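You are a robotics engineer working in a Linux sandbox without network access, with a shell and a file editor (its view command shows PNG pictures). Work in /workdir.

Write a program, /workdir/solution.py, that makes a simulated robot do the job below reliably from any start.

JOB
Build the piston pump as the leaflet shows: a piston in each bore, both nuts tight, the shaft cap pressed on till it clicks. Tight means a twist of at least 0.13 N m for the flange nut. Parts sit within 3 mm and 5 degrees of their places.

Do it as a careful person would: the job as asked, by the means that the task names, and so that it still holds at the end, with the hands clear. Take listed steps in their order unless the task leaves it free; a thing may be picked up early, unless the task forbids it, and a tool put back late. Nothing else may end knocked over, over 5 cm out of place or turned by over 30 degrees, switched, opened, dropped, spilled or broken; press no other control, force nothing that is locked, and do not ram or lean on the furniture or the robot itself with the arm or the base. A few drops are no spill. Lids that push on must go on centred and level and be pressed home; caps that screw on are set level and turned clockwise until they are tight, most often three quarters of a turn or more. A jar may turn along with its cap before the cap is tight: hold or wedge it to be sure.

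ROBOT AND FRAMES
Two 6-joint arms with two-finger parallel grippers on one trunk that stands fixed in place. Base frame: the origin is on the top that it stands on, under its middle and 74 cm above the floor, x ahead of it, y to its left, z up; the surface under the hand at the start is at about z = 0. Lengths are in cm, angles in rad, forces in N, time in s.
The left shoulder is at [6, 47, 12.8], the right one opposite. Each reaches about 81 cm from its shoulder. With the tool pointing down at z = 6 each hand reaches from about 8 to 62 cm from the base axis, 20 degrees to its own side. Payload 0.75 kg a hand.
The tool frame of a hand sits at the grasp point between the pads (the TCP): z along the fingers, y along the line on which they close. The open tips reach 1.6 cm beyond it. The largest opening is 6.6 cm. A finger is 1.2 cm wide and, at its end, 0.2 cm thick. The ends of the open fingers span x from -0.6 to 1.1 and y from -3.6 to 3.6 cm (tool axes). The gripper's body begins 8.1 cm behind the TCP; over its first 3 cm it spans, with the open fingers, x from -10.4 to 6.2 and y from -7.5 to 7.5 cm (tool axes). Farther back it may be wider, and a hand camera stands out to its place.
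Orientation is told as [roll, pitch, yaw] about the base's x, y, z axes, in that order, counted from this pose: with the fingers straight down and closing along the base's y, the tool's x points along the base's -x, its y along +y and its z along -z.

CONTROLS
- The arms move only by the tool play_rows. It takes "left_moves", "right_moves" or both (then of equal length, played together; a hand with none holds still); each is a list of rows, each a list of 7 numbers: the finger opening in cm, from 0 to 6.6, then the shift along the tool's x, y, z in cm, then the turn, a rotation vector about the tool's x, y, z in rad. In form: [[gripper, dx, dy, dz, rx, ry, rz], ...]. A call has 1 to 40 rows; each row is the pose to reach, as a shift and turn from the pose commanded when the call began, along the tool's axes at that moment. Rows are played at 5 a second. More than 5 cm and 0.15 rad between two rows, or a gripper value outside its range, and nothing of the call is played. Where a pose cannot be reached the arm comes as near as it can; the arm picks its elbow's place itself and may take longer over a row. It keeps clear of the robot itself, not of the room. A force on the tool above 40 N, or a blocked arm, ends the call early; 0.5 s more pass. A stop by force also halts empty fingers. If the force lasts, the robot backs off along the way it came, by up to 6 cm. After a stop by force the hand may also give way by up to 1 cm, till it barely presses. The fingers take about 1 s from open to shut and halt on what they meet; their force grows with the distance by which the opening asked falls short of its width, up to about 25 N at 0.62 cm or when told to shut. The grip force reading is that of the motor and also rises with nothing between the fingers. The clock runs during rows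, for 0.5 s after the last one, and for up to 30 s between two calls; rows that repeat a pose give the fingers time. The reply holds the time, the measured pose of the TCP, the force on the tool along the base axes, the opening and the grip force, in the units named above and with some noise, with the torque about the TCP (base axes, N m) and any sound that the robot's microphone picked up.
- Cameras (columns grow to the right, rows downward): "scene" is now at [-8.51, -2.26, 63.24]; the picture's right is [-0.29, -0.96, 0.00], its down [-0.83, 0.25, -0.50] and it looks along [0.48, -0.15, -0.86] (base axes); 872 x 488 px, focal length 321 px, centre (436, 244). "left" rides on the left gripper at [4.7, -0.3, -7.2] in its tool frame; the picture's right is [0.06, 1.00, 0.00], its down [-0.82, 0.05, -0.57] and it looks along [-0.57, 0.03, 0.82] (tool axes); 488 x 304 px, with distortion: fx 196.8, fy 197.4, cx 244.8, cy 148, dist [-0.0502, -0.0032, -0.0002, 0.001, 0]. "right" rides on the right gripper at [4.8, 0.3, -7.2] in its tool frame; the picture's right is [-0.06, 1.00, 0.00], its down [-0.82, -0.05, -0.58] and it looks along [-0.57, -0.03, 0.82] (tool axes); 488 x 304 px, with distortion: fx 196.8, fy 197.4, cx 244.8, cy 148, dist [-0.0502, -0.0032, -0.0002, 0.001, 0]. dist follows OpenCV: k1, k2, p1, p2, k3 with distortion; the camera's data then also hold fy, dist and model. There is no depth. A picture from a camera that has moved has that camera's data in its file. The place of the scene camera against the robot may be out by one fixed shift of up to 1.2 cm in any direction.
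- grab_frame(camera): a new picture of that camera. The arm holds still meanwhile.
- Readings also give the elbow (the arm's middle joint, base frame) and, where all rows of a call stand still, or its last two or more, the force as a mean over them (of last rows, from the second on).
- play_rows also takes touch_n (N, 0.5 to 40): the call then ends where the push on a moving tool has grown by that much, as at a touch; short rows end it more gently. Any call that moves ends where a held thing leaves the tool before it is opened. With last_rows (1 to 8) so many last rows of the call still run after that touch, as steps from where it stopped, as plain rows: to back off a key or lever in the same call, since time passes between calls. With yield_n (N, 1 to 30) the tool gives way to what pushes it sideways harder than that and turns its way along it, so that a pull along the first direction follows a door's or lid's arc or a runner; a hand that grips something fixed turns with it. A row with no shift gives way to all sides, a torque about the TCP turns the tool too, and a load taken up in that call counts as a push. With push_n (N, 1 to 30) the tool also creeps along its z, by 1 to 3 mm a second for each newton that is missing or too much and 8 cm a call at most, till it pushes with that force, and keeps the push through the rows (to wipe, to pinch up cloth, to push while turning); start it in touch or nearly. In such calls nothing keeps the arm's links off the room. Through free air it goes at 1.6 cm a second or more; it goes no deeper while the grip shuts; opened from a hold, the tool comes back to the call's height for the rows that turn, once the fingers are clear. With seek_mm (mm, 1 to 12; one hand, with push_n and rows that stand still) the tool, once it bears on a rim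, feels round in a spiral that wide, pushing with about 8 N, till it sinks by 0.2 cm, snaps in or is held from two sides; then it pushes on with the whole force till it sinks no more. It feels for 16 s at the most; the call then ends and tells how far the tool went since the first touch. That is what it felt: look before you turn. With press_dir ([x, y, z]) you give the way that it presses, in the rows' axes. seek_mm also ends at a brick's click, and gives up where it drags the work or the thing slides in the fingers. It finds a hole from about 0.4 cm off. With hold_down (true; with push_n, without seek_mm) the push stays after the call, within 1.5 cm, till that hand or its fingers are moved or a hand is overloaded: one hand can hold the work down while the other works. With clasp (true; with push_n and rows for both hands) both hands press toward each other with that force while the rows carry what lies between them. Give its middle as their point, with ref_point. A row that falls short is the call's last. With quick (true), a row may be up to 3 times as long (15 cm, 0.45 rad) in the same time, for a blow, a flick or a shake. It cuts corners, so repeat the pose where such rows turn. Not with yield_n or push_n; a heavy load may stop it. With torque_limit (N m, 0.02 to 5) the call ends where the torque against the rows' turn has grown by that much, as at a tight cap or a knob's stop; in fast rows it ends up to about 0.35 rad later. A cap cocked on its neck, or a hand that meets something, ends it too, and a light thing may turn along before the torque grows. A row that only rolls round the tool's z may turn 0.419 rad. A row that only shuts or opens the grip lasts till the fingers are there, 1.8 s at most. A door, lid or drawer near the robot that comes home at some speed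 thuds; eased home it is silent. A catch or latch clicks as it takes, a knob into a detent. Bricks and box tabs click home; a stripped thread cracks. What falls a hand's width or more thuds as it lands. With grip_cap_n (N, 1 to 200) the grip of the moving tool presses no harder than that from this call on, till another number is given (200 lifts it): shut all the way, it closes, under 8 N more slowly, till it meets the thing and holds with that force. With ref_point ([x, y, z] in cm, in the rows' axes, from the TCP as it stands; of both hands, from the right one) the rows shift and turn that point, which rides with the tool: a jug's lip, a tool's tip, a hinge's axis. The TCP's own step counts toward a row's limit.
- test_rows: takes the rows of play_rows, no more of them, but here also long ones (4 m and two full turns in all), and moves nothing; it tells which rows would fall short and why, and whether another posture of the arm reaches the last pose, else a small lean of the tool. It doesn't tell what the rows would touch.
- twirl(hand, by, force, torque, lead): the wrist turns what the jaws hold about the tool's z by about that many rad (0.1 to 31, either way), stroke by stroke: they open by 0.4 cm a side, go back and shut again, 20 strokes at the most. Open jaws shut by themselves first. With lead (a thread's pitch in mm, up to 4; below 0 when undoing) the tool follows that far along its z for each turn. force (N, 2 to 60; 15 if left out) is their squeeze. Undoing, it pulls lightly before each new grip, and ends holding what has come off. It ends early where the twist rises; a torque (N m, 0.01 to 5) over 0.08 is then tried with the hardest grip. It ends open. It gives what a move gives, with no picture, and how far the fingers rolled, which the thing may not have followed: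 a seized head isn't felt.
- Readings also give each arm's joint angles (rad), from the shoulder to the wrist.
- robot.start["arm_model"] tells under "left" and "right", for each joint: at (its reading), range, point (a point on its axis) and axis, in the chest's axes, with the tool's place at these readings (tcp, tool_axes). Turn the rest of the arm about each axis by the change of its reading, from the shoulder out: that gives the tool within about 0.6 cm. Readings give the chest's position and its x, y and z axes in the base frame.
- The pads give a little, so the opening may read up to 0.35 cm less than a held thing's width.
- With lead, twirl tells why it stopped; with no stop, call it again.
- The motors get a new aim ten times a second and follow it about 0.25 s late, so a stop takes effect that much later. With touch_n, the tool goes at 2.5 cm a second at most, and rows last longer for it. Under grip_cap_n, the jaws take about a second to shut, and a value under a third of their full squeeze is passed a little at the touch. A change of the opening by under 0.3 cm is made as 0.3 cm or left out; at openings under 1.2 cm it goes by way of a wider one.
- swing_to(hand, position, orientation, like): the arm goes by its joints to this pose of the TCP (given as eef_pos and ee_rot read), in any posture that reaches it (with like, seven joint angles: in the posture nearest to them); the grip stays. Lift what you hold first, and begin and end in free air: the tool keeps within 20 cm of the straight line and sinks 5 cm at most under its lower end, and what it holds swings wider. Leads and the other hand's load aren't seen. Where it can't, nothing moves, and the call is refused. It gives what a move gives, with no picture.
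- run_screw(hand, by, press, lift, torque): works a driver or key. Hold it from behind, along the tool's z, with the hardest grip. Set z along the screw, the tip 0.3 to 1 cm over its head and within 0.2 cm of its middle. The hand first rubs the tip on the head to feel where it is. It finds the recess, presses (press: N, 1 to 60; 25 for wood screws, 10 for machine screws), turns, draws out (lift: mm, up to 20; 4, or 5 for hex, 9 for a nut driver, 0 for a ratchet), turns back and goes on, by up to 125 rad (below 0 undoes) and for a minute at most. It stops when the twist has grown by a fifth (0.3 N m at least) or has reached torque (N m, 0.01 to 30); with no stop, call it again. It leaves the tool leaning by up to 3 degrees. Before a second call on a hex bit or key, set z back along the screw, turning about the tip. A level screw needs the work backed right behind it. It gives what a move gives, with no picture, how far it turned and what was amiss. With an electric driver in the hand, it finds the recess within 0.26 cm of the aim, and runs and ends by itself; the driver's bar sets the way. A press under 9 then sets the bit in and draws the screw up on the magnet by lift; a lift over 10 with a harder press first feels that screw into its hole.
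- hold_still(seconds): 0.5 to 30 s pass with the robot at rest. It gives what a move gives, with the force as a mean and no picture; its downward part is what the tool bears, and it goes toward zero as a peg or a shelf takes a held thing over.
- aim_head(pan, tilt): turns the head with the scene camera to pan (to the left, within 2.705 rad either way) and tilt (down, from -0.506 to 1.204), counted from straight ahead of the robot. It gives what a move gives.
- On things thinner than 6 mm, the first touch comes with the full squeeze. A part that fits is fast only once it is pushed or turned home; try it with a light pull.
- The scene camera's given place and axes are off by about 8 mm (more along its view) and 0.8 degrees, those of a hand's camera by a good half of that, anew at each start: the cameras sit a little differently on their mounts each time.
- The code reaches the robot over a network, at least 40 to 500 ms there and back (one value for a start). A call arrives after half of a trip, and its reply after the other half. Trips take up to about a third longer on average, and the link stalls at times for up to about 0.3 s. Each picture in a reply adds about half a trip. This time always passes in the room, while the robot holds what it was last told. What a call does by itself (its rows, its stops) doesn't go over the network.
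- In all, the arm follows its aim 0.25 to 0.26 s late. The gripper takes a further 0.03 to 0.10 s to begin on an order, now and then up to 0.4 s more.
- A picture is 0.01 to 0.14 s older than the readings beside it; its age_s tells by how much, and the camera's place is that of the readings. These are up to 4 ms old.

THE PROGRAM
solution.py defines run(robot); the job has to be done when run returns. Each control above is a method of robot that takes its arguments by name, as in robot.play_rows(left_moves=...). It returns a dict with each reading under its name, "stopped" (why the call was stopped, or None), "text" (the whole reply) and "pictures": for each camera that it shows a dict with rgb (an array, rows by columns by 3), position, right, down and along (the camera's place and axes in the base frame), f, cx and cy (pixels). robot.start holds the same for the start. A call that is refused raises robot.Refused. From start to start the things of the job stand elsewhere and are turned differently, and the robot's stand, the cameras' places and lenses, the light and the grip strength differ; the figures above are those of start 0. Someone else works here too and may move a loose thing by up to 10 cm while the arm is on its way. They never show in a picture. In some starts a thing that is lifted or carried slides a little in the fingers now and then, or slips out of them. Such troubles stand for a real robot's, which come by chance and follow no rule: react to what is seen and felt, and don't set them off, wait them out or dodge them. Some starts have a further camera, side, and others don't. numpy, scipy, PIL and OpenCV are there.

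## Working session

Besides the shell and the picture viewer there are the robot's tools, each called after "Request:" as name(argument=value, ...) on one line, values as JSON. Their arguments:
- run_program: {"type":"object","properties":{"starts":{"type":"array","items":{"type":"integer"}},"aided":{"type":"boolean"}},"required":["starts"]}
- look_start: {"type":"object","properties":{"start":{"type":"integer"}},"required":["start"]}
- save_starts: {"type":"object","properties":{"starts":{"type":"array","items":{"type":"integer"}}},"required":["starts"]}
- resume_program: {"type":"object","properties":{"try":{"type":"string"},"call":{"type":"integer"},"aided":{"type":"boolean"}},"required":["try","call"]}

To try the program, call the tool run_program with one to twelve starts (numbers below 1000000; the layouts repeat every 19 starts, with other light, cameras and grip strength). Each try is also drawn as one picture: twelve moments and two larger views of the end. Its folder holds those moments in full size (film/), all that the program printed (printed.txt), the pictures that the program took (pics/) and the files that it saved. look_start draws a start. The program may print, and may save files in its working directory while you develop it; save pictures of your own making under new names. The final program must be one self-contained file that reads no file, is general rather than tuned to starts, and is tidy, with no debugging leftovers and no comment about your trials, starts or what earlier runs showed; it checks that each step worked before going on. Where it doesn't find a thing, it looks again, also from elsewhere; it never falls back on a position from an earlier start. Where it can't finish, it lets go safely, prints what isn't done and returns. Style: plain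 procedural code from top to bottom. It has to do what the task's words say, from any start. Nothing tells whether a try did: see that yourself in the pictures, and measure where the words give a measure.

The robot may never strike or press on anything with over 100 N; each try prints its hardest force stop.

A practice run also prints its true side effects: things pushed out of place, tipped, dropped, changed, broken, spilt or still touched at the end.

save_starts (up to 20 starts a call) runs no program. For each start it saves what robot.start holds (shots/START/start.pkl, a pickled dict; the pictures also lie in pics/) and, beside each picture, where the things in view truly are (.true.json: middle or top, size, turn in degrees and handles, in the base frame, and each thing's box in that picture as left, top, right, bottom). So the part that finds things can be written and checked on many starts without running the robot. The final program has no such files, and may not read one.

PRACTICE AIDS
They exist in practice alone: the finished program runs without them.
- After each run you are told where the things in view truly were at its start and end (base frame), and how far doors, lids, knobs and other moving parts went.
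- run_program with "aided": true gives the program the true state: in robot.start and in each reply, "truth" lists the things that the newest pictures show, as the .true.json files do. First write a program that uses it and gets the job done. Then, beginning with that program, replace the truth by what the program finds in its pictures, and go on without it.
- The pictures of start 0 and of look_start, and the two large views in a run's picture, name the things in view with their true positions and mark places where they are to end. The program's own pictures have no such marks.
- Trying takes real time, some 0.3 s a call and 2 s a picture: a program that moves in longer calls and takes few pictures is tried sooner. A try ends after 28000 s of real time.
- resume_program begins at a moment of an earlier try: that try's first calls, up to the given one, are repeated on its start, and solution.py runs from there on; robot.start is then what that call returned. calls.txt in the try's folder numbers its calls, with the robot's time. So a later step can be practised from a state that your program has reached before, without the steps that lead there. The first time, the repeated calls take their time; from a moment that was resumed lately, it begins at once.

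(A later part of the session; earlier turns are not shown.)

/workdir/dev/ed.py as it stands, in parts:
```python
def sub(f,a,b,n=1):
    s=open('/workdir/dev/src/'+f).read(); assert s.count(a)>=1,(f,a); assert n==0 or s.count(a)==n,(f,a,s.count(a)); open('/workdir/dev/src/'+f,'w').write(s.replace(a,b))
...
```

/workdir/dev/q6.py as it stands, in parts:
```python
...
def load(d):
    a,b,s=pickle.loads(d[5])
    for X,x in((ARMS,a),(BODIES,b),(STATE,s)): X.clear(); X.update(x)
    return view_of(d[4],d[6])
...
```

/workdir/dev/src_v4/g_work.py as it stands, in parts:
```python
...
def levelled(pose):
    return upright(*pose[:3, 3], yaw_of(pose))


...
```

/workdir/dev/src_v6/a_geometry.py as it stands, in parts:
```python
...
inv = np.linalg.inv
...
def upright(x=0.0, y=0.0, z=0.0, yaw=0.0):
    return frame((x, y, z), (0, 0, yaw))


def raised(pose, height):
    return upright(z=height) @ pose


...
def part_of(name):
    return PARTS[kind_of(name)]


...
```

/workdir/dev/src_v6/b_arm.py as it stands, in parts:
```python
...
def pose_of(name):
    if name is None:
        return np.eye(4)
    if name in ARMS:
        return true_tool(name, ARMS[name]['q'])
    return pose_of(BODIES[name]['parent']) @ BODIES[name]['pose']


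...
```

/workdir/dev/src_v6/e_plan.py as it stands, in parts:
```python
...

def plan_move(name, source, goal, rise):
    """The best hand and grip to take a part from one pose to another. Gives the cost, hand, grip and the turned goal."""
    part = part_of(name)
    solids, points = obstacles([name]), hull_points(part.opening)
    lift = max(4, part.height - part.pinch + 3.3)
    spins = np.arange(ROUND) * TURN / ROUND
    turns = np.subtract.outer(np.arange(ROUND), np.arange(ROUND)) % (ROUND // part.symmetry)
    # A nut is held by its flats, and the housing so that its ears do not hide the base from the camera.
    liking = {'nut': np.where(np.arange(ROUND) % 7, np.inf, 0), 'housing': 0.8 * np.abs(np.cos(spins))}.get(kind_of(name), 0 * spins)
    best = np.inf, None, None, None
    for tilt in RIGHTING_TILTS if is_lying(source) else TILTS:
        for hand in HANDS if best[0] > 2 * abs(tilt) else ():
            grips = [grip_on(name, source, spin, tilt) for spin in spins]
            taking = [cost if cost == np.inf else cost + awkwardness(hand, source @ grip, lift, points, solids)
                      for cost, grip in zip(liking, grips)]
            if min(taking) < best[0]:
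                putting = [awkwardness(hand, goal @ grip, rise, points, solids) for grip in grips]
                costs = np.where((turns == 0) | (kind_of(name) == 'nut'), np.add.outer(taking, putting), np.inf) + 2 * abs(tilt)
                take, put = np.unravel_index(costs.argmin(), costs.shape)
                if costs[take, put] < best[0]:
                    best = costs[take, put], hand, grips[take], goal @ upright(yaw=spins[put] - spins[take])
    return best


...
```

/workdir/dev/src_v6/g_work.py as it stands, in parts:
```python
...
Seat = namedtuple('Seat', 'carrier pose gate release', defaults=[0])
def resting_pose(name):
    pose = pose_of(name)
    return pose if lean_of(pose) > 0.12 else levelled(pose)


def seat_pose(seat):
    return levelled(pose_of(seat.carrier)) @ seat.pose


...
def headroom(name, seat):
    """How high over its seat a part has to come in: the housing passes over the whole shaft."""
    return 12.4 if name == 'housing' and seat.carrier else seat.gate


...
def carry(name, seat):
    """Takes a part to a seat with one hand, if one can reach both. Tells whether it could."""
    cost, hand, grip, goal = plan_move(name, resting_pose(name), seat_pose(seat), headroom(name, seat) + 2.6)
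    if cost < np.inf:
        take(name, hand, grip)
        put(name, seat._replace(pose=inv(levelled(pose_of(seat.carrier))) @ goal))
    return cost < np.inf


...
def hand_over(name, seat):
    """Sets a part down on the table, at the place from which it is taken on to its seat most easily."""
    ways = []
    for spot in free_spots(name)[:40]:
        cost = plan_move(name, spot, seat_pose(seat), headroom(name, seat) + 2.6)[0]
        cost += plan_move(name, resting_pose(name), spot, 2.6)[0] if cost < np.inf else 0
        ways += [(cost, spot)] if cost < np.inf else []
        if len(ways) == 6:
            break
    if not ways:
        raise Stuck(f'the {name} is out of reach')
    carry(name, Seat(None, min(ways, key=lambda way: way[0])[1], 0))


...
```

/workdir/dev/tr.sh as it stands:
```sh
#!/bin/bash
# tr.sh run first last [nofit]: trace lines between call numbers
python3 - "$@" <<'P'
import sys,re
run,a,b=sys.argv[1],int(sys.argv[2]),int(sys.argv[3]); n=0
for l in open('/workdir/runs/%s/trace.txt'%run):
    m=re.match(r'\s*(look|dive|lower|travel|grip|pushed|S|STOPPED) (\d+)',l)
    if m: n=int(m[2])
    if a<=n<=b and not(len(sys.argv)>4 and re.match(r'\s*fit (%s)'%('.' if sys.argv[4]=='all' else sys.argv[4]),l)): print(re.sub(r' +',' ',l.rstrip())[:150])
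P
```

```bash
cd /workdir/dev; cat harness.py; cat res.py; cat lib.py; cat redo.py; cat ed.py; cat mc.py; ls ../runs | tail -30
```

```text
# ---- dev harness
import pickle as _pk, time as _time, traceback as _tb, types as _ty
np.set_printoptions(precision=2,suppress=True,linewidth=220)
_LOG=[]; _OFFSET=[0]; _OUT=[]; _V=[1]; _VIEW=[]; _CK={}; _EV=[]
def _N(): return len(_LOG)-1+_OFFSET[0]
def _p(*a): _OUT.append(' '.join(str(x) for x in a))
def _ev(*a): _p('!!',*a); _EV.append('%d '%_N()+' '.join(str(x) for x in a))
def _wrap(robot):
    w=_ty.SimpleNamespace(start=robot.start,Refused=robot.Refused); _LOG.append(('start',{},robot.start))
    def mk(n):
        def f(**kw):
            _flush()
            try: r=getattr(robot,n)(**kw)
            except robot.Refused as e:
                _LOG.append((n,kw,str(e))); _ev('REFUSED',n,e); raise
            _LOG.append((n,kw,r)); STATE['reply']=r if 't' in r else STATE.get('reply')
            if r.get('stopped'): (_p if 'torque' in r['stopped'] else _ev)('STOPPED',_N(),r['stopped'][:90])
            for l in r.get('text','').split('\n'):
                if any(k in l for k in ('ound','heard','short','could not','click')): _ev('TEXT',l[:100])
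            return r
        return f
    for n in('play_rows','test_rows','grab_frame','twirl','swing_to','hold_still','aim_head'): setattr(w,n,mk(n))
    return w
def _dump(): return _pk.dumps((ARMS,BODIES,{k:v for k,v in STATE.items() if k not in('robot','views','reply')}))
def _t(): return (STATE.get('reply') or {}).get('t')
def ck(tag):
    _CK[tag]=(_N(),_dump()); _p('== checkpoint',tag,'call',_N(),'t',_t(),'cpu %.0f'%_time.process_time())
def restore(robot,blob):
    a,b,s=_pk.loads(blob); ARMS.update(a); BODIES.update(b); STATE.update(s); STATE['robot']=robot
    for k,v in dict(clicks=0,last_seen={},stock={n for n in BODIES if BODIES[n]['parent'] in RACKS}).items(): STATE.setdefault(k,v)
    for h,a in ARMS.items():
        a.setdefault('in step',True)
        q=joints_for(h,read_tool(robot.start,h))
        if np.abs(q-a['q']).max()>0.012: _ev('DESYNC',h,q-a['q']); a['command']=a['command']+q-a['q']; a['q']=q; a['in step']=False
def _step(k,label,action):
    def w(*args):
        _p('STEP',k,label); STATE['label']=label
        try: action(*args)
        except Exception as e: _ev('FAIL',label,repr(e),[(f.name,f.lineno) for f in _tb.extract_tb(e.__traceback__) if f.name[0]!='_' and f.name not in('f','run','main','w')][-5:]); ck('fail'); raise
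        ck('s%d'%k)
    return w
STEPS[:]=[(s[0],_step(k,s[0],s[1]),*s[2:]) for k,s in enumerate(STEPS)]
def steps(first=0,last=99):
    for label,action,*args in STEPS[first:last+1]: action(*args)
whole=run
def run(robot):
    try: main(_wrap(robot)); _ev('END OK')
    except Exception as e: _ev('EXC',STATE.get('label'),repr(e),[(f.name,f.lineno) for f in _tb.extract_tb(e.__traceback__) if f.name[0]!='_' and f.name not in('f','run','main','w')][-5:])
    finally:
        _flush(); ck('end'); _pk.dump(_LOG,open('log.pkl','wb')); _pk.dump(_CK,open('ck.pkl','wb')); open('trace.txt','w').write('\n'.join(_OUT)+'\n')
        print('\n'.join(e[:230] for e in _EV[-7:]))
def _debug():
    g=globals()
    def hook(name,after=None,before=None):
        fn=g[name]
        def w(*a,**k):
            pre=before(*a,**k) if before else None
            r=fn(*a,**k)
            if after: after(r,pre,*a,**k)
            return r
        g[name]=w
    def rad(hand,goal,pt): return (about_z(bearing_from(hand,goal[:3,3])).T@-miss(hand,goal,pt)*10).round(1)
    def bf(f,p0,view,name,search=None):
        if 'pose' in f: _p('    fit %-12s %.2f/%.2f'%(name,f['merit'],f['share']),twist(inv(p0)@f['pose']))
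        if _VIEW and _VIEW[0] is view: _VIEW[2].append(name)
    hook('best_fit',bf,lambda view,name,search=None:relative(name,view['camera'])[0])
    hook('dive',lambda r,_,hand,goal,pt,*a,**k:_p('    dive',_N(),rad(hand,goal,pt),'rot',(twist(goal@inv(pose_of(hand)))[3:]*1e3).round(0),'n',ARMS[hand]['trim']['dives'],'trim',(ARMS[hand]['trim']['angles']*1e3).round(0)))
    def lk(v,_,hand): _VIEW[:]=[v,_N(),[]]; _p('  look',_N(),hand)
    hook('look',lk)
    hook('set_grip',lambda r,_,hand,o:_p('  grip',_N(),o,'-> width',r[hand+'_width'],'force',r[hand+'_grasp_force']))
    hook('travel',lambda r,_,hand,tool:_p('  travel',_N(),hand,tool[:3,3],'miss',miss(hand,tool,TIP),'t',_t()))
    hook('lower',lambda r,_,hand,goal,s:_p('    lower',_N(),pose_of(hand)[:3,3],'lag',rad(hand,goal,TIP),r[hand+'_force']))
    hook('push_down',lambda r,_,hand,goal,pt,o:_p('  pushed',_N(),'left %.2f'%r,rad(hand,goal,pt)))
    hook('take',None,lambda name,hand,grip:_p('TAKE',name,hand,'tilt %.2f'%np.arccos(-grip[2,2]),pose_of(name)[:3,3]))
    hook('put',lambda r,_,name,seat:_p('  rests',name,twist(off_seat(name,seat))),lambda name,seat:_p('PUT',name,seat.carrier,twist(seat.pose)))
    hook('check_hold',lambda r,_,name,*a:_p('  hold',r,twist(POINTING_DOWN@BODIES[name]['pose'])))
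    hook('retainer_tilt',lambda r,_,name:_p('    tilt %.3f'%r))
    hook('press',lambda r,_,*a:_p('  pressed',r),lambda seats,b:_p('PRESS',list(seats)))
    hook('find_on_seat',lambda r,_,view,name,seat:_p('  onseat',name,r,twist(off_seat(name,seat)) if r else ''))
    hook('evidence',lambda r,_,view:_p('    fit ev %.0f'%r))
    hook('look_at',None,lambda point,height,turn=0:_p('  LOOK AT',point,height,turn))
    hook('slide',lambda r,_,hand,goal,s=0:_p('    slide',_N(),pose_of(hand)[:3,3]))
    hook('check_nut',lambda r,_,hand,name:_p('  nut',twist(BODIES[name]['pose'])))
    hook('recover',None,lambda name:(_ev('MISHAP',name,[f.name for f in _tb.extract_tb(__import__('sys').exc_info()[2]) if f.name not in('w','f')][-3:],pose_of(name)[:3,3] if name in BODIES else ''),ck('mishap%d'%_N())))
    hook('look_round',lambda *a:(_p('  SURVEY',[(n,twist(pose_of(n))[[0,1,5]]) for n in (*LANDMARKS,'leaflet') if n in BODIES]),ck('survey')))
    hook('lose',None,lambda name:_p('    fit LOSE',name))
    hook('find',lambda r,_,name,*a:_ev('FOUND',name,BODIES[name]['parent'],twist(pose_of(name))))
    hook('hand_over',None,lambda name,seat:_p('HAND OVER',name))
    hook('tighten',lambda r,_,*a:_p('  TIGHT',r))
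    def sd(r,_,hand,cmds,openings=(),**o):
        import sys
        if sys._getframe(2).f_code.co_name in('run_nut','is_tight') and not len(openings): _p('    S',_N(),pose_of(hand)[:3,3],'q6 %.3f'%ARMS[hand]['q'][5],((ARMS[hand]['command']-ARMS[hand]['q'])*1000).round().astype(int),r[hand+'_wrist_torque'][2],r[hand+'_force'],r[hand+'_width'],r['t'])
    hook('send',sd)
def _flush():
    if _V and _VIEW:
        view,n,names=_VIEW; _VIEW.clear(); S=2
        im=cv2.resize(np.clip(view['image'],0,255).astype(np.uint8),None,fx=S,fy=S,interpolation=cv2.INTER_CUBIC)[...,::-1].copy()
        col=((255,0,255),(0,255,255),(0,255,0),(0,0,255),(255,255,0))
        for k,nm in enumerate(dict.fromkeys(names)):
            if nm not in BODIES: continue
            e,_=visible_edges(view,nm)
            for u in project(view,moved(inv(pose_of(view['camera']))@pose_of(nm),e[:,:3])): cv2.circle(im,tuple(np.round(((u+.5)*S-.5)*16).astype(int).tolist()),12,col[k%5],-1,cv2.LINE_AA,4)
        cv2.imwrite('o%03d.jpg'%n,im,[1,88])
_debug()
# usage: res.py RUNDIR tag probe.py  -> builds solution.py with the checkpoint embedded
import sys,pickle,base64,zlib,subprocess,glob
d=glob.glob(f'/workdir/runs/{sys.argv[1]}*')[0]; C=pickle.load(open(d+'/ck.pkl','rb'))
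if sys.argv[2] not in C: print({k:v[0] for k,v in C.items()}); sys.exit()
n,b=C[sys.argv[2]]
open('/tmp/blob.py','w').write(f"import base64,zlib\nBLOB=zlib.decompress(base64.b64decode({base64.b64encode(zlib.compress(b))!r}))\n_OFFSET[0]={n}\n")
subprocess.run(['/workdir/dev/mk.sh','/tmp/blob.py',sys.argv[3]]); print('try',d.split('/')[-1],'call',n)
import glob,pickle,types,sys,time,json
exec(compile(''.join(open(f).read() for f in sorted(glob.glob('/workdir/dev/src/*.py'))),'src','exec'))
np.set_printoptions(precision=3,suppress=True,linewidth=220)
def overlay(view,names,S=3,col=((255,0,255),(0,255,255),(0,255,0),(0,0,255),(255,255,0))):
    im=cv2.resize(np.clip(view['image'],0,255).astype(np.uint8),None,fx=S,fy=S,interpolation=cv2.INTER_CUBIC)[...,::-1].copy()
    for k,n in enumerate(names):
        e,_=visible_edges(view,n)
        for u in project(view,moved(inv(pose_of(view['camera']))@pose_of(n),e[:,:3])): cv2.circle(im,tuple(np.round(((u+.5)*S-.5)*16).astype(int).tolist()),int(5*S+2),col[k%len(col)],-1,cv2.LINE_AA,4)
    return im
def sheet(ims,cols,f):
    ims=ims+[0*ims[0]]*(-len(ims)%cols); cv2.imwrite(f,np.vstack([np.hstack(ims[k:k+cols]) for k in range(0,len(ims),cols)]))
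def reset(start):
    ARMS.clear(); BODIES.clear(); STATE.clear(); begin(types.SimpleNamespace(start=start))
_S={}
def states(run):
    if run not in _S: _S.clear(); _S[run]=pickle.load(open('/workdir/runs/%s/states.pkl'%run,'rb'))
    return _S[run]
def st(run,n):
    hand,chain,blob,pic=states(run)[n]; a,b,s=pickle.loads(blob)
    for D,d in((ARMS,a),(BODIES,b),(STATE,s)): D.clear(); D.update(d)
    return view_of(hand,pic)
def crop(view,im,name,size=300,S=3,z=None):
    p=moved(inv(pose_of(view['camera']))@pose_of(name),np.array([0,0,part_of(name).height/2 if z is None else z])); u=(project(view,p)*S).astype(int)
    im=cv2.copyMakeBorder(im,size,size,size,size,0); u=np.clip(u,0,np.array(im.shape[1::-1])-2*size)+size
    return im[u[1]-size//2:u[1]+size//2,u[0]-size//2:u[0]+size//2].copy()
def label(im,t): cv2.putText(im,t,(3,14),0,0.45,(0,255,255),1); return im
def sup_overlay(view,name,pose,S=6,edges=None):
    e=visible_edges(view,name)[0] if edges is None else edges
    px,nm,_=linearised(view,e,pose); off,cl=nearest_edges(view,px,nm,1.5); w=cl*np.exp(-(off/0.9)**2)
    im=cv2.resize(np.clip(view['image']*1.25,0,255).astype(np.uint8),None,fx=S,fy=S,interpolation=cv2.INTER_CUBIC)[...,::-1].copy()
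    for u,x in zip(px,w): cv2.circle(im,tuple(np.round(((u+.5)*S-.5)*16).astype(int).tolist()),30,(255*(1-x),255*x,255*(1-x)),-1,cv2.LINE_AA,4)
    return im
"""redo.py SRC RUN: replays a whole run's log offline with the code it ran, and saves the state at each look."""
import sys,glob,pickle,types,os
src,run_=sys.argv[1:3]
exec(compile(''.join(open(f).read() for f in sorted(glob.glob('/workdir/dev/%s/*.py'%src))),'src','exec'))
L=pickle.load(open('/workdir/runs/%s/log.pkl'%run_,'rb')); pos=[0]; S={}
class Refused(Exception): pass
def mk(n):
    def f(**kw):
        pos[0]+=1; m,k,r=L[pos[0]]
        assert m==n,(pos,m,n)
        if isinstance(r,str): raise Refused(r)
        return r
    return f
robot=types.SimpleNamespace(start=L[0][2],Refused=Refused,**{n:mk(n) for n in('play_rows','grab_frame','swing_to','hold_still')})
_look=look
def look(hand):
    v=_look(hand); f=sys._getframe(1); chain=[]
    while f: chain.append((f.f_code.co_name,{k:x for k,x in f.f_locals.items() if k in('name','share','pistons','names')})); f=f.f_back
    S[pos[0]]=(hand,chain[:-1],pickle.dumps((ARMS,BODIES,{k:x for k,x in STATE.items() if k!='robot'})),L[pos[0]][2]['pictures'][hand])
    return v
try: run(robot)
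except Exception as e: print('diverged',pos,repr(e))
print(run_,pos,len(L),len(S)); pickle.dump(S,open('/workdir/runs/%s/states.pkl'%run_,'wb'))
def sub(f,a,b,n=1):
    s=open('/workdir/dev/src/'+f).read(); assert s.count(a)>=1,(f,a); assert n==0 or s.count(a)==n,(f,a,s.count(a)); open('/workdir/dev/src/'+f,'w').write(s.replace(a,b))
def between(f,a,b,new):
    s=open('/workdir/dev/src/'+f).read(); i=s.index(a); j=s.index(b,i) if b else len(s); open('/workdir/dev/src/'+f,'w').write(s[:i]+new+s[j:])
# mc.py out cols scale x0 y0 x1 y1 files : montage of crops
import sys,cv2,numpy as np
o,c,s=sys.argv[1],int(sys.argv[2]),float(sys.argv[3]); x0,y0,x1,y1=map(int,sys.argv[4:8]); I=[]
for f in sys.argv[8:]:
    im=cv2.resize(cv2.imread(f)[y0:y1,x0:x1],None,fx=s,fy=s,interpolation=cv2.INTER_CUBIC); cv2.putText(im,f[-22:-4],(4,16),0,0.55,(0,255,255),1); I.append(im)
I+=[0*I[0]]*(-len(I)%c); cv2.imwrite(o,np.vstack([np.hstack(I[k:k+c]) for k in range(0,len(I),c)]))
042_start0
043_start0
044_start0
045_start0
046_start0
047_start0
048_start0
049_start0
050_start0
050_start1
050_start10
050_start2
050_start3
050_start4
050_start5
050_start7
050_start8
050_start9
051_start11
051_start12
051_start13
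051_start14
051_start15
051_start16
051_start17
051_start18
051_start21
051_start23
051_start29
051_start6
```

```bash
cd /workdir/dev; ./tr.sh 051_start29 0 60 'ev|left fingers|right fingers' | cut -c1-140 | head -130
```

```text
 look 6 left
 fit piston rack 0.24/1.00 [ 2.04 -0.34 -0.56 0.02 -0. -0.05]
 fit piston rack 0.25/1.00 [-0.22 -0.07 0.37 0. 0. -0.04]
 fit piston rack 0.49/0.82 [ 0.85 0.09 -1.73 -0.03 -0.06 0. ]
 fit piston rack 0.54/0.77 [ 1.06 -0.1 -1.76 0.03 0.06 0. ]
 fit base 0.63/0.89 [-0.32 -0.07 0.05 -0. 0. 0. ]
 fit base 0.65/0.89 [ 0.31 0.07 0.05 0. -0. 0. ]
 fit barrel 0.35/1.00 [-0.1 -0.24 -0.13 0. 0. -0.02]
 fit barrel 0.38/1.00 [ 0.16 -0.25 0.1 -0. -0. 0.05]
 fit housing 0.26/1.00 [-0.28 -0.01 -0.11 0. 0. 0.09]
 fit housing 0.30/1.00 [ 0.12 -0.09 0.09 -0. -0. -0.04]
 fit housing 0.26/0.79 [-0.31 -0.03 -0.03 0. 0. 0.04]
 fit housing 0.27/1.00 [ 0.02 1.23 -0.04 -0. -0. -0.23]
 fit housing 0.33/0.09 [ 2.07 -0.31 0.07 0. -0. 0.05]
 fit housing 0.21/1.00 [ 0.62 -1.55 0.01 -0. 0. -0.06]
 look 8 left
 fit base 0.59/1.00 [-0.21 -0.56 -0.07 -0. -0. -0. ]
 fit piston rack 0.70/1.00 [ 0.04 -0.01 0.04 -0. 0. 0. ]
 fit plate rack 0.63/0.57 [-0.04 -0.17 0.12 -0. -0. -0. ]
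 fit plate rack 0.78/0.59 [ 0.03 0.17 0.13 0. 0. -0. ]
 fit barrel 0.34/1.00 [ 0.08 0.08 -0.08 -0. 0. 0.07]
 fit barrel 0.23/1.00 [ 0.01 -0.48 0.02 -0. -0. -0.25]
 fit housing 0.23/0.99 [ 0.05 0.1 -0.04 0. 0. -0.01]
 fit housing 0.28/1.00 [ 0.01 0.22 -0. -0. 0. -0.06]
 fit housing 0.21/1.00 [ 1.64 -0.65 -0.03 0. 0. -0.12]
 fit housing 0.22/0.97 [ 0.03 1.78 -0.04 0. 0. -0.04]
 fit housing 0.69/1.00 [-0.76 -0.31 0. -0. -0. -0.19]
 fit housing 0.22/1.00 [-1.25 0.92 -0.04 0. 0. -0.02]
 look 10 left
 fit piston rack 0.62/1.00 [ 0.06 -0.16 -0.03 -0. -0. -0. ]
 fit base 0.60/0.55 [-0.02 0.06 0.06 0. -0. 0. ]
 fit shaft rack 0.31/1.00 [ 0.87 0.51 -0.02 -0. -0. -0.1 ]
 fit shaft rack 0.40/1.00 [-0.7 0. -0.06 -0. 0. -0.1 ]
 fit barrel 0.27/0.79 [ 0.1 0.02 -0.04 -0. 0. 0.11]
 look 12 left
 fit base 0.70/0.82 [-0.17 0.16 0.08 0. 0. -0. ]
 fit housing 0.68/1.00 [ 0.15 0.13 -0.08 -0. -0. 0. ]
 fit barrel 0.21/1.00 [-0.02 -0.15 -0.02 -0. 0. -0.01]
 fit barrel 0.46/0.99 [-0.85 -2.06 -0.01 -0. 0. 0.3 ]
 fit barrel 0.46/1.00 [-0.04 -0.36 -0.01 -0. 0. 0.25]
 fit barrel 0.20/1.00 [-0.05 0.07 0.02 0. -0. 0.05]
 look 14 left
 fit barrel 0.26/1.00 [-0.06 -0.29 -0.02 -0. 0. 0.29]
 fit barrel 0.27/1.00 [-0.13 0.26 -0.09 0. -0. -0.01]
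 fit barrel 0.20/1.00 [-1.83 -0.32 0.01 -0. 0. 0.03]
 fit barrel 0.66/0.51 [ 0.21 0.07 -0.08 0. 0. -0. ]
 fit barrel 0.23/1.00 [-0.02 -0.52 -0.07 0. -0. 0.09]
 fit barrel 0.17/1.00 [ 0.88 1.45 0.03 -0. -0. 0.07]
 look 16 left
 fit barrel 0.14/1.00 [ 0.23 0.13 0.03 -0. -0. 0.2 ]
 fit barrel 0.18/0.78 [ 0.02 -0.3 0.03 0. -0. 0.08]
 fit barrel 0.13/1.00 [-0.88 -0.23 0.04 0. -0. -0.07]
 fit barrel 0.14/1.00 [-0.51 -0. 0.01 -0. -0. -0.11]
 fit barrel 0.21/1.00 [-0.92 1.25 -0.04 0. 0. -0.05]
 fit barrel 0.21/1.00 [-0.11 -0.09 -0.02 0. -0. 0.03]
 look 19 right
 fit base 0.63/0.76 [-0.91 0.3 -0.75 -0.01 0. 0.02]
 fit housing 0.75/0.66 [-0.13 0.05 0.2 0. 0.01 -0. ]
 fit barrel 0.25/0.95 [ 0.02 -0.02 -0.01 0. 0. -0.2 ]
 fit barrel 0.53/1.00 [ 0.06 0.11 -0.03 0. 0. 0. ]
 fit barrel 0.50/1.00 [ 1.55 2.48 -0.02 0. 0. -0.12]
 fit barrel 0.24/1.00 [-0.04 -0.27 0.01 0. 0. -0.12]
 look 21 right
 fit base 0.55/0.95 [ 0.94 0.73 -0.2 -0. -0.01 -0. ]
 fit barrel 0.50/1.00 [-0.06 -0.09 0.03 0. -0. 0. ]
 fit housing 0.73/0.54 [ 0.02 -0. 0.01 0. 0. -0. ]
 look 23 right
 fit piston rack 0.40/1.00 [-0.06 0.26 0.02 0. 0. -0. ]
 fit housing 0.77/1.00 [-0.07 -0.19 0.04 -0. 0. 0. ]
 fit barrel 0.51/0.95 [ 0.05 -0.05 -0.04 0. 0. 0. ]
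 look 25 right
 fit base 0.62/1.00 [-0.14 -0.28 0.04 -0. 0. 0. ]
 fit piston rack 0.47/0.48 [-0.05 0.01 0.04 -0. -0. -0. ]
 fit housing 0.78/0.42 [ 0.05 0. -0.01 0. -0. 0. ]
 fit plate rack 0.47/1.00 [ 0.95 -0.36 0.01 -0. -0. -0.01]
 fit plate rack 0.43/1.00 [-0.97 0.33 0.01 0. 0. -0.01]
 look 27 right
 fit base 0.60/0.72 [-0.05 -0.07 0.1 -0. 0. 0. ]
 fit piston rack 0.48/0.43 [ 0. -0. -0.01 -0. -0. -0. ]
 fit housing 0.69/0.45 [ 0.04 0.04 -0.11 0. -0. -0. ]
 look 29 right
 LOOK AT [48.14 29.58 0. ] 28 0
 travel 31 left [39.82 33.01 28. ] miss [-0. 0.13 -0.25] t 63.1
 look 32 left
 fit base 0.68/0.68 [-0.09 0.13 -0.05 0. 0. 0. ]
 fit plate rack 0.49/0.89 [-0.03 -0.14 0.04 -0. -0. 0.01]
 fit plate rack 0.74/0.93 [0.03 0.13 0.03 0. 0. 0.01]
 LOOK AT [ 16.52 -27.76 0. ] 28 0
 travel 33 left [32. 47. 36.] miss [-0.04 -0.06 0.02] t 66.4
 travel 34 right [ 12.2 -35.66 28. ] miss [ 0.11 -0.06 -0.14] t 69.9
 look 35 right
 fit plate rack 0.34/1.00 [0.02 0.05 0.02 0. 0. 0. ]
 fit piston rack 0.33/0.99 [-0.07 0.15 0.11 0. 0. -0. ]
 fit base 0.52/0.99 [ 0.01 0.17 0.05 0. 0. -0. ]
 fit barrel 0.45/1.00 [ 0.02 0.01 -0.05 0. -0. 0. ]
 fit shaft rack 0.25/1.00 [ 0.93 0.69 -0.01 -0. -0. -0.03]
 fit shaft rack 0.57/1.00 [-0.17 -0.03 0.04 -0. -0. 0.01]
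 SURVEY [('base', array([28.02, 4.3 , -1.57])), ('plate rack', array([45.32, 24.66, -1.67])), ('piston rack', array([17.35, 18.44, -1.97])),
== checkpoint survey call 35 t 69.9 cpu 13
STEP 0 valve plate
TAKE valve plate left tilt 0.00 [46.14 33.12 2.4 ]
 travel 36 right [ 32. -47. 36.] miss [0.05 0.16 0.04] t 75.5
 travel 37 left [46.41 32.87 14.13] miss [ 0.04 0.06 -0.09] t 78.7
 look 38 left
 fit plate rack 0.83/0.68 [-0.13 -0. 0.12 -0. -0. 0. ]
 fit plate rack 0.84/0.68 [-0.14 -0.01 0.13 -0. -0. 0. ]
 fit valve plate 0.91/1.00 [-0.01 0. -0. 0. -0. -0. ]
 fit valve plate 0.91/1.00 [-0.01 0. -0. 0. -0. -0. ]
 dive 39 [ 0.7 -0.7 1.1] rot [ 1. -2. 2.] n 1 trim [ 2. -1. 5. 2. -5. -1.]
 look 40 left
 fit plate rack 0.79/0.49 [-0.08 -0. 0.04 -0. 0. 0. ]
 fit plate rack 0.79/0.49 [-0.09 0. 0.04 -0. 0. 0. ]
 fit valve plate 0.82/1.00 [-0.01 -0. 0.02 0. -0. 0. ]
 fit valve plate 0.82/1.00 [-0.01 -0.01 0.02 0. -0. 0. ]
 dive 41 [-1.6 0.5 0.7] rot [ 1. 6. -3.] n 2 trim [ 1. 3. -1. 1. -0. 0.]
 dive 42 [ 0.1 0.2 -0.1] rot [-3. -3. -3.] n 3 trim [ 2. 2. 1. 0. -2. 1.]
 grip 43 0 -> width 5.66 force 26.4
 slide 44 [46.13 32.94 7.85]
 look 45 left
 fit valve plate 0.77/1.00 [-0.04 -0.05 0.02 0. -0. -0. ]
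 fit valve plate 0.77/1.00 [-0.04 -0.05 0.03 0. -0. -0. ]
 fit valve plate 0.77/1.00 [-0.04 -0.05 0.03 0. 0. 0. ]
 hold True [-0.38 -0. -1.59 0. -0.01 -0.9 ]
PUT valve plate base [-0.04 0.08 4. 0. 0. -0. ]
 travel 46 left [28.33 4.05 10.19] miss [ 0.06 0.17 -0.1 ] t 97.2
 look 47 left
 fit base 0.62/0.51 [-0.11 -0.12 -0.09 -0. -0. 0. ]
 fit valve plate 0.78/1.00 [-0. -0. 0. -0. 0. 0.]
 fit valve plate 0.78/1.00 [-0. -0.01 0.01 -0. 0. 0. ]
 fit valve plate 0.78/1.00 [-0. -0.01 0.01 -0. 0. 0. ]
```

```bash
cd /workdir/dev; for s in 11 12 13 14 15 16 17 18 21 23 29; do echo == $s; grep -a "^PUT" ../runs/051_start$s/trace.txt | head -4; done; ./tr.sh 051_start29 47 70 'ev|left fingers|right fingers' | head -70
```

```text
== 11
PUT valve plate base [-0.01  0.07  4.    0.    0.   -0.  ]
PUT barrel base [ 0.04 -0.02  4.6   0.    0.    1.8 ]
PUT collar barrel [-0.01 -0.01  4.   -0.   -0.   -1.65]
PUT retainer barrel [ 0.01 -0.01  4.9  -0.   -0.   -2.69]
== 12
PUT valve plate base [-0.01 -0.02  4.    0.    0.    0.  ]
PUT barrel base [-0.02  0.01  4.6   0.    0.    1.8 ]
PUT collar barrel [-0.02  0.05  4.   -0.   -0.   -2.09]
PUT retainer barrel [-0.01  0.01  4.9  -0.   -0.   -1.8 ]
== 13
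PUT valve plate base [ 0.04  0.01  4.    0.    0.   -0.  ]
PUT barrel base [0.   0.02 4.6  0.   0.   1.8 ]
PUT collar barrel [ 0.05 -0.01  4.   -0.   -0.   -1.79]
PUT retainer barrel [ 0.01 -0.01  4.9  -0.   -0.   -1.8 ]
== 14
PUT valve plate base [ 0.05  0.01  4.    0.    0.   -0.  ]
PUT barrel base [-0.03  0.07  4.6   0.    0.    2.69]
PUT barrel base [ 0.05 -0.02  4.6   0.    0.    1.79]
PUT collar barrel [ 0.02 -0.01  4.    0.    0.   -0.9 ]
== 15
PUT valve plate base [-0. -0.  4.  0.  0. -0.]
PUT barrel base [0.02 0.01 4.6  0.   0.   1.8 ]
PUT collar barrel [-0.04 -0.01  4.    0.    0.   -1.5 ]
PUT retainer barrel [-0.02  0.02  4.9  -0.   -0.   -2.69]
== 16
PUT valve plate base [ 0.07  0.13  4.    0.    0.   -0.  ]
PUT valve plate None [14. -8.  0.  0.  0.  0.]
== 17
PUT valve plate base [-0.   -0.05  4.    0.    0.   -0.  ]
PUT barrel base [ 0.04 -0.    4.6   0.    0.    2.69]
PUT collar barrel [-0.01 -0.01  4.    0.    0.    2.84]
== 18
PUT valve plate base [ 0.01 -0.02  4.    0.    0.    0.  ]
PUT valve plate base [ 0.03 -0.    4.    0.    0.    0.  ]
PUT barrel base [ 0.    0.02  4.6  -0.   -0.   -1.8 ]
PUT collar barrel [ 0.02 -0.03  4.    0.    0.    1.65]
== 21
PUT valve plate base [ 0.05  0.02  4.    0.    0.   -0.  ]
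PUT barrel base [-0.   -0.01  4.6   0.    0.    1.8 ]
PUT collar barrel [-0.03  0.    4.   -0.   -0.   -1.95]
PUT retainer barrel [ 0.    0.    4.9  -0.   -0.   -2.69]
== 23
PUT valve plate base [-0.   -0.04  4.   -0.   -0.   -3.14]
PUT barrel base [-0.    0.02  4.6   0.    0.   -0.9 ]
PUT collar barrel [-0.01 -0.01  4.    0.    0.    0.6 ]
PUT retainer barrel [-0.05  0.01  4.9  -0.   -0.   -2.69]
== 29
PUT valve plate base [-0.04  0.08  4.    0.    0.   -0.  ]
PUT valve plate None [14.  0.  0.  0.  0.  0.]
 look 47 left
 fit base 0.62/0.51 [-0.11 -0.12 -0.09 -0. -0. 0. ]
 fit valve plate 0.78/1.00 [-0. -0. 0. -0. 0. 0.]
 fit valve plate 0.78/1.00 [-0. -0.01 0.01 -0. 0. 0. ]
 fit valve plate 0.78/1.00 [-0. -0.01 0.01 -0. 0. 0. ]
 hold True [-0.39 -0. -1.59 0. -0. -0.9 ]
 dive 48 [ 0.8 -0.8 -0.1] rot [ 3. 2. -0.] n 1 trim [ 2. -0. 0. -0. 4. 2.]
 look 49 left
 fit base 0.64/0.47 [ 0. -0.01 0.02 -0. -0. 0. ]
 fit valve plate 0.78/1.00 [-0. 0. 0. -0. 0. -0.]
 fit valve plate 0.77/1.00 [-0. 0. 0.01 -0. 0. -0. ]
 fit valve plate 0.78/1.00 [-0.01 -0. 0.01 -0.01 0. -0. ]
 hold True [-0.39 0. -1.58 0. -0. -0.9 ]
 dive 50 [-0.8 -0.3 0.6] rot [ 1. -1. 4.] n 2 trim [ 2. 1. -1. -0. 4. -0.]
 dive 51 [ 0.1 0.2 -0.1] rot [-3. -2. 0.] n 3 trim [ 2. 0. 0. 0. 2. -1.]
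 dive 52 [ 0.9 -0.5 3.5] rot [ 7. -1. -2.] n 3 trim [ 2. 0. 0. 0. 2. -1.]
 lower 53 [28.27 4.01 6.6 ] lag [ 0.4 -1.3 4.7] [-1.0, -1.6, 12.9]
 lower 54 [28.37 3.9 6.39] lag [ 2.2 -1.7 8.7] [-1.8, -2.0, 16.8]
 lower 55 [28.36 3.91 6.37] lag [ 3.4 -2.3 11.8] [-2.7, -1.0, 16.2]
 pushed 55 left 0.69 [ 2. -1. 6.9]
 look 56 left
 fit valve plate 0.33/1.00 [-0.02 -0.04 0.06 -0.05 0.04 -0. ]
 fit valve plate 0.35/1.00 [-0.03 -0.06 0.11 -0.05 0.04 -0. ]
 fit valve plate 0.77/1.00 [-0.14 -0.17 0.18 -0.19 0.16 0. ]
 hold True [-0.61 -0. -1.4 -0.1 0.24 -0.89]
 slide 57 [28.19 4.21 7.66]
 look 58 left
 fit base 0.61/0.47 [ 0.01 0.03 0.04 -0. -0. 0. ]
 fit valve plate 0.80/1.00 [-0.02 -0.01 0.01 -0. -0.01 0. ]
 fit valve plate 0.80/1.00 [-0.02 -0.01 0.01 -0. -0.01 0. ]
 fit valve plate 0.80/1.00 [-0.02 -0.01 0.02 -0. -0.01 0.01]
 hold True [-0.62 0.01 -1.39 -0.11 0.23 -0.89]
 dive 59 [-0.4 0.7 0.1] rot [ 2. -2. -7.] n 4 trim [ 1. 1. -1. 1. 3. 1.]
 dive 60 [-1.2 0.4 -0.1] rot [-5. -1. -2.] n 5 trim [ 1. 1. -1. 0. 1. 1.]
 dive 61 [-0.4 0.2 0.2] rot [-4. 3. -2.] n 6 trim [ 2. 1. -0. -2. -0. 3.]
 dive 62 [2. 0.4 3.2] rot [11. 4. -1.] n 6 trim [ 2. 1. -0. -2. -0. 3.]
 lower 63 [28.52 3.91 6.69] lag [2.8 0.6 6.7] [0.6, -0.6, 10.4]
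 lower 64 [28.41 3.89 6.35] lag [4.3 0. 8.7] [1.0, -2.3, 15.0]
 lower 65 [28.42 3.91 6.35] lag [ 5.9 -0.2 13.6] [-0.2, -2.4, 19.5]
 pushed 65 left 0.74 [ 2.6 -0.3 7.4]
 look 66 left
 fit valve plate 0.12/1.00 [-0.01 -0.03 -0.02 0.01 -0.01 0. ]
 fit valve plate 0.17/1.00 [ 0.05 0.05 0.38 -0.04 0.03 0. ]
 fit valve plate 0.31/1.00 [-0.11 -0.15 0.38 -0.46 0.36 0.01]
 hold False [-0.62 0.01 -1.39 -0.11 0.23 -0.89]
 slide 67 [28.08 4.32 7.62]
 look 68 left
 fit base 0.59/0.48 [-0.02 -0.01 0.03 -0. -0. 0. ]
 fit valve plate 0.15/1.00 [ 0.01 -0.02 0.34 -0.08 0.04 0. ]
 fit valve plate 0.20/1.00 [ 0.01 -0.01 0.39 -0.06 0.04 0. ]
 fit valve plate 0.35/1.00 [-0.12 -0.16 0.39 -0.46 0.35 0.01]
 hold False [-0.62 0.01 -1.39 -0.11 0.23 -0.89]
 dive 69 [ 0.6 -0.3 -0.9] rot [-2. -0. -1.] n 7 trim [ 2. -1. 1. -2. -1. 4.]
 dive 70 [-0.3 0.2 0.6] rot [ 1. 1. -1.] n 8 trim [ 2. 0. 0. -2. -1. 5.]
```

```bash
cd /workdir/dev; python3 mc.py /tmp/a.png 2 0.8 100 50 1000 672 ../runs/051_start29/o047.jpg ../runs/051_start29/o049.jpg $(ls ../runs/051_start29/o0[56]*.jpg | head -2)
```

```text
(no output)
```

View /tmp/a.png

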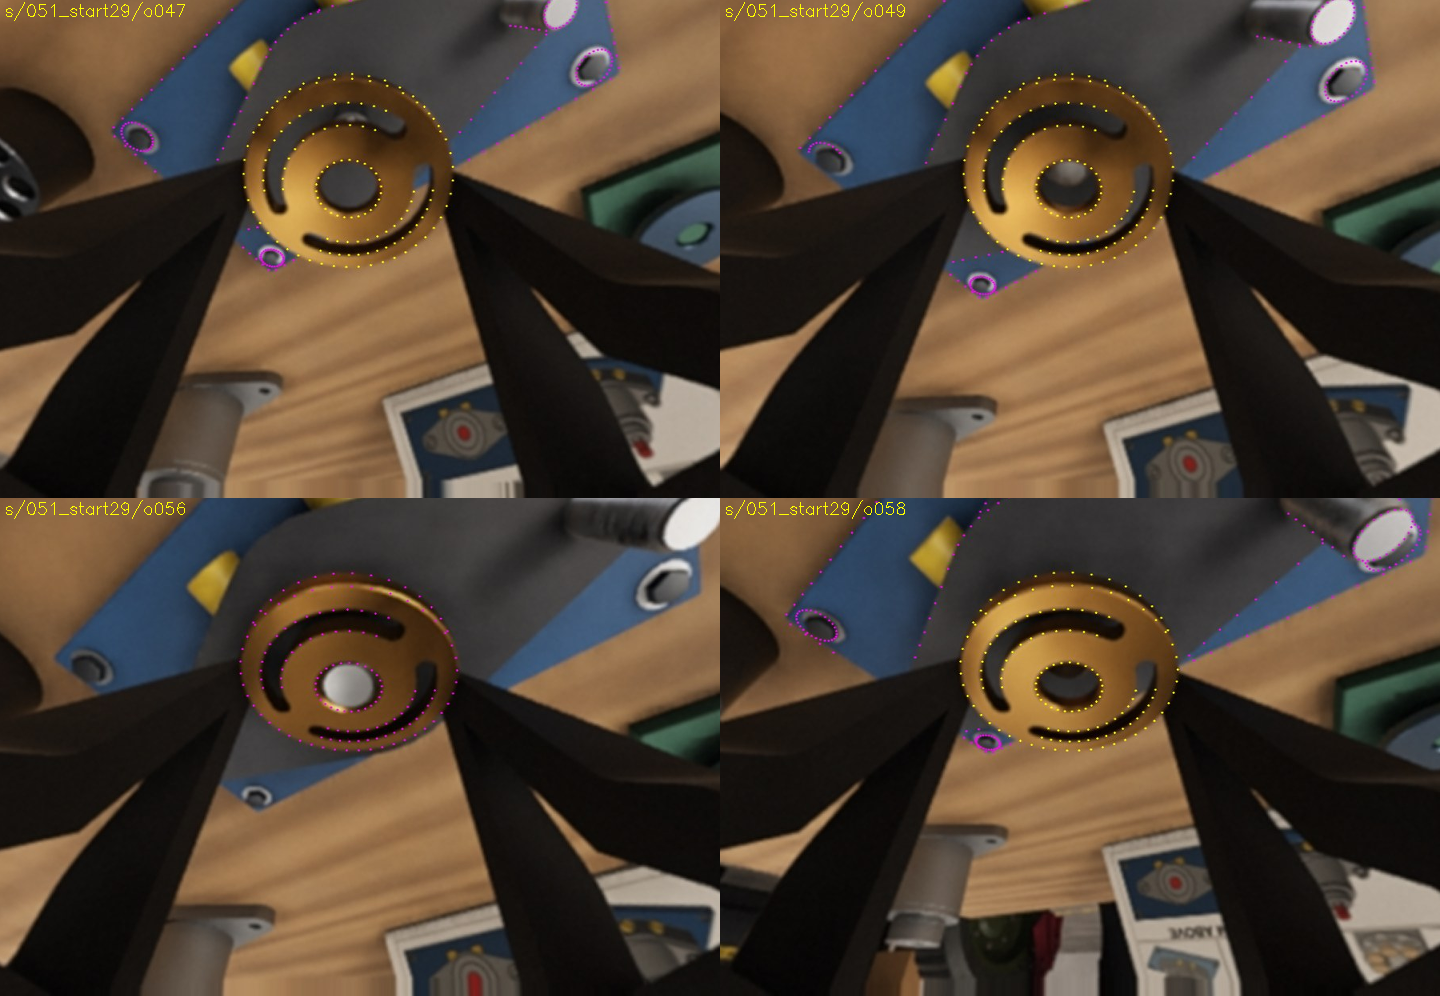

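```bash
cd /workdir/dev; cat > /tmp/e.py <<'E'
from ed import *
sub('e_plan.py','''def plan_move(name, source, goal, rise):
    """The best hand and grip to take a part from one pose to another. Gives the cost, hand, grip and the turned goal."""
    part = part_of(name)
''','''def plan_move(name, source, seat):
    """The best way to take a part from a pose to a seat: the cost, the hand, the grip and the part's turn on the seat."""
    part, goal, rise = part_of(name), raised(seat_pose(seat), seat.release), headroom(name, seat) - seat.release + 2.6
''')
sub('e_plan.py','goal @ upright(yaw=spins[put] - spins[take])','upright(yaw=spins[put] - spins[take])')
sub('g_work.py','''    cost, hand, grip, goal = plan_move(name, resting_pose(name), seat_pose(seat), headroom(name, seat) + 2.6)''','''    cost, hand, grip, turn = plan_move(name, resting_pose(name), seat)''')
sub('g_work.py','inv(levelled(pose_of(seat.carrier))) @ goal','seat.pose @ turn')
sub('g_work.py','plan_move(name, spot, seat_pose(seat), headroom(name, seat) + 2.6)','plan_move(name, spot, seat)')
sub('g_work.py','plan_move(name, resting_pose(name), spot, 2.6)','plan_move(name, resting_pose(name), Seat(None, spot, 0))')
E
PYTHONPATH=. python3 /tmp/e.py; ls ../shots | head -30; ls ../shots/6 ../shots/6/pics; python3 - <<'P'
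import json,glob,numpy as np
for s in sorted(glob.glob('/workdir/shots/*'),key=lambda s:int(s.split('/')[-1])):
    T={}
    for f in glob.glob(s+'/pics/*.true.json'):
        J=json.load(open(f))
        if s.endswith('/6') and 'scene' in f: print(str(J)[:600])
P
```

```text
0
1
10
11
12
13
14
15
16
17
18
2
3
4
5
6
7
8
9
../shots/6:
pics
start.pkl

../shots/6/pics:
000_left.json
000_left.png
000_left.true.json
000_right.json
000_right.png
000_right.true.json
000_scene.json
000_scene.png
000_scene.true.json
000_side.json
000_side.png
000_side.true.json
{'time_s': 0.0, 'things': [{'name': 'valve plate', 'centre': [29.0, -44.7, 2.7], 'size': [5.8, 5.8, 0.6], 'yaw': 96.0, 'tilt': 0, 'foot_top_z': [2.4, 3.0], 'box': [523, 295, 533, 301]}, {'name': 'cylinder barrel', 'centre': [61.4, 1.3, 2.5], 'size': [5.8, 5.8, 5.0], 'yaw': 121.0, 'tilt': 0, 'foot_top_z': [0.0, 5.0], 'box': [603, 343, 617, 357]}, {'name': 'guide collar', 'centre': [64.0, 13.9, 1.9], 'size': [3.0, 3.0, 1.4], 'yaw': 104.0, 'tilt': 0, 'foot_top_z': [1.2, 2.6], 'box': [635, 356, 642, 362]}, {'name': 'retainer plate', 'centre': [28.1, -36.2, 2.6], 'size': [5.8, 5.8, 0.4], 'yaw': 96.
```

```bash
cd /workdir/dev; ./tr.sh 051_start13 0 400 all | grep -a -A42 "PUT retainer" | head -64; echo; grep -a '!!' ../runs/051_start13/trace.txt | cut -c1-200 | head -20
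```

```text
PUT retainer barrel [ 0.01 -0.01 4.9 -0. -0. -1.8 ]
 travel 125 left [28.21 -5.06 14.32] miss [-0.07 -0.12 0.36] t 233.3
 look 126 left
 hold True [-0.28 0.01 -1.28 -0.06 0.29 -0.44]
 dive 127 [-0.7 0.5 -3. ] rot [ 1. -8. -5.] n 1 trim [-4. -1. -7. 8. 6. 0.]
 look 128 left
 hold True [-0.27 0.01 -1.28 -0.06 0.29 -0.44]
 dive 129 [ 0.8 1.5 -0.2] rot [ 0. 1. -1.] n 2 trim [-5. -3. -5. 8. 5. -0.]
 dive 130 [-0. 0.1 0.4] rot [ 5. -1. 5.] n 3 trim [-6. -2. -7. 10. 7. -3.]
 dive 131 [1.6 0.4 4.3] rot [ 5. 4. -0.] n 3 trim [-6. -2. -7. 10. 7. -3.]
 lower 132 [28.31 -5.16 11.3 ] lag [1.7 0.1 3.7] [0.9, -0.6, 1.0]
 lower 133 [28.32 -5.21 11.08] lag [ 2.2 -0. 5.8] [1.3, -4.8, 10.7]
 lower 134 [28.31 -5.18 11.06] lag [ 3.4 -0. 8.6] [4.5, -9.5, 7.8]
 lower 135 [28.32 -5.2 11.03] lag [ 3.7 0.1 11.1] [-0.9, 1.9, 9.1]
 lower 136 [28.32 -5.2 11.03] lag [ 3.7 0.1 12. ] [1.2, -1.8, 12.1]
 pushed 136 left 0.11 [2.3 0.1 1.1]
 look 137 left
 hold True [-0.3 0.01 -1.28 -0.16 0.65 -0.43]
 slide 138 [28.08 -4.5 11.35]
 look 139 left
 hold True [-0.3 0.01 -1.25 -0.16 0.66 -0.43]
 dive 140 [-0.1 -0.8 0. ] rot [-7. -0. 5.] n 4 trim [-5. -2. -5. 11. 4. -5.]
 dive 141 [ 0.6 -0.7 -0.9] rot [-3. -5. 4.] n 5 trim [-5. -4. -2. 15. 2. -9.]
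 dive 142 [-0.8 -0. -1.9] rot [-2. -3. -4.] n 6 trim [-5. -4. -3. 13. 2. -7.]
 dive 143 [ 0. -0.4 -0.1] rot [-2. -2. 0.] n 7 trim [-5. -5. -2. 14. 0. -7.]
 dive 144 [2.3 0.4 4.1] rot [5. 3. 2.] n 7 trim [-5. -5. -2. 14. 0. -7.]
 lower 145 [28.2 -4.96 11.11] lag [3.1 0.4 3.5] [3.1, -2.8, 5.1]
 lower 146 [28.19 -4.96 11.08] lag [3.2 0.2 7.4] [2.2, -2.4, 8.3]
 lower 147 [28.23 -5.04 11.07] lag [ 4.2 0.3 11.2] [1.5, -2.2, 8.5]
 lower 148 [28.24 -5.03 10.94] lag [ 4.3 0.5 12.3] [3.3, -2.5, 10.0]
 lower 149 [28.21 -4.93 10.79] lag [ 5.7 0.8 12. ] [4.3, -6.5, 12.2]
 lower 150 [28.19 -4.91 10.79] lag [ 6.6 1.3 13.6] [4.2, -6.8, 11.7]
 pushed 150 left 0.04 [2.9 0.4 0.4]
 look 151 left
 hold True [ 0.03 0. -1.19 -0.24 0.99 -0.4 ]
!! TEXT left hand out of reach, approached as far as the arm can: row 4 (row 4: the arm can't take that pose
 slide 152 [28.09 -4.41 10.75]
 look 153 left
 hold True [ 0.06 -0.02 -1.23 -0.24 0.99 -0.4 ]
!! TEXT left hand out of reach, approached as far as the arm can: row 9 (row 9: the arm can't take that pose
 dive 154 [1.8 0.7 4.4] rot [-78. -59. 7.] n 8 trim [ -9. -3. 23. 30. 3. -30.]
 dive 155 [-4.7 0.7 -1.1] rot [-84. -72. 3.] n 9 trim [-14. 0. 30. 30. 9. -30.]
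 dive 156 [-6.5 -1.4 -3.8] rot [-89. -74. 5.] n 10 trim [-17. 4. 30. 30. 16. -30.]
--
PUT retainer None [14. 0. 0. 0. 0. 0.]
!! TEXT left hand out of reach, approached as far as the arm can: row 24 (row 24: the arm would meet the rob
!! TEXT left hand out of reach, approached as far as the arm can: row 1 (row 1: joint 5 at its end (1 is at
 slide 169 [14.39 -1.71 18.59]
!! TEXT left hand out of reach, approached as far as the arm can: row 4 (row 4: the arm would meet the robot
!! TEXT left hand out of reach, approached as far as the arm can: row 2 (row 2: joint 5 at its end (1 is at
 slide 172 [14.56 -3.55 20.67]
!! REFUSED swing_to it found no way there; nothing moved
!! TEXT left hand out of reach, approached as far as the arm can: row 1 (row 1: joint 5 at its end (1 is at
!! TEXT left hand out of reach, approached as far as the arm can: row 1 (row 1: joint 5 at its end (1 is at
 slide 175 [14.65 -3.52 20.85]
 travel 175 left [13.03 -0.46 3.6 ] miss [ -1.56 3.16 -17.17] t 325.1
 look 176 left
 hold False [ 0.06 -0.02 -1.23 -0.24 0.99 -0.4 ]
!! TEXT left hand out of reach, approached as far as the arm can: row 5 (row 5: the arm would meet the robot
 dive 177 [ 35.2 11.5 126.7] rot [ -9. -58. 65.] n 1 trim [-30. 30. 30. -30. -30. -30.]
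 look 178 left
 hold False [ 0.06 -0.02 -1.23 -0.24 0.99 -0.4 ]
!! TEXT left hand out of reach, approached as far as the arm can: row 1 (row 1: the arm is stretched; short
 dive 179 [ 44.9 9.8 171.6] rot [ 27. -74. 95.] n 2 trim [-30. 3. 30. -30. -30. -30.]

!! STOPPED 68 stopped in row 6 (right hand): the held thing left the tool; the commanded pose is now the
!! MISHAP barrel ['slide', 'follow', 'send'] [ 15.43 -10.21   4.04]
!! FOUND barrel None [ 15.3  -10.44  -0.01   0.     0.     0.04]
!! TEXT left hand out of reach, approached as far as the arm can: row 4 (row 4: the arm can't take that pose
!! TEXT left hand out of reach, approached as far as the arm can: row 9 (row 9: the arm can't take that pose
!! REFUSED play_rows row 2 steps farther than a row can; nothing moved
!! FAIL retainer Refused('row 2 steps farther than a row can; nothing moved') [('insert', 1532), ('line_up', 1179), ('dive', 1170), ('send', 461), ('call', 68)]
!! TEXT left hand out of reach, approached as far as the arm can: row 24 (row 24: the arm would meet the rob
!! TEXT left hand out of reach, approached as far as the arm can: row 1 (row 1: joint 5 at its end (1 is at 
!! TEXT left hand out of reach, approached as far as the arm can: row 4 (row 4: the arm would meet the robot
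!! TEXT left hand out of reach, approached as far as the arm can: row 2 (row 2: joint 5 at its end (1 is at 
!! REFUSED swing_to it found no way there; nothing moved
!! TEXT left hand out of reach, approached as far as the arm can: row 1 (row 1: joint 5 at its end (1 is at 
!! TEXT left hand out of reach, approached as far as the arm can: row 1 (row 1: joint 5 at its end (1 is at 
!! TEXT left hand out of reach, approached as far as the arm can: row 5 (row 5: the arm would meet the robot
!! TEXT left hand out of reach, approached as far as the arm can: row 1 (row 1: the arm is stretched; short 
!! TEXT left hand out of reach, approached as far as the arm can: row 1 (row 1: the arm is stretched; short 
!! TEXT left hand out of reach, approached as far as the arm can: row 1 (row 1: the arm is stretched; short 
!! TEXT left hand out of reach, approached as far as the arm can: row 1 (row 1: the arm is stretched; short 
!! TEXT left hand out of reach, approached as far as the arm can: row 1 (row 1: the arm is stretched; short 
```

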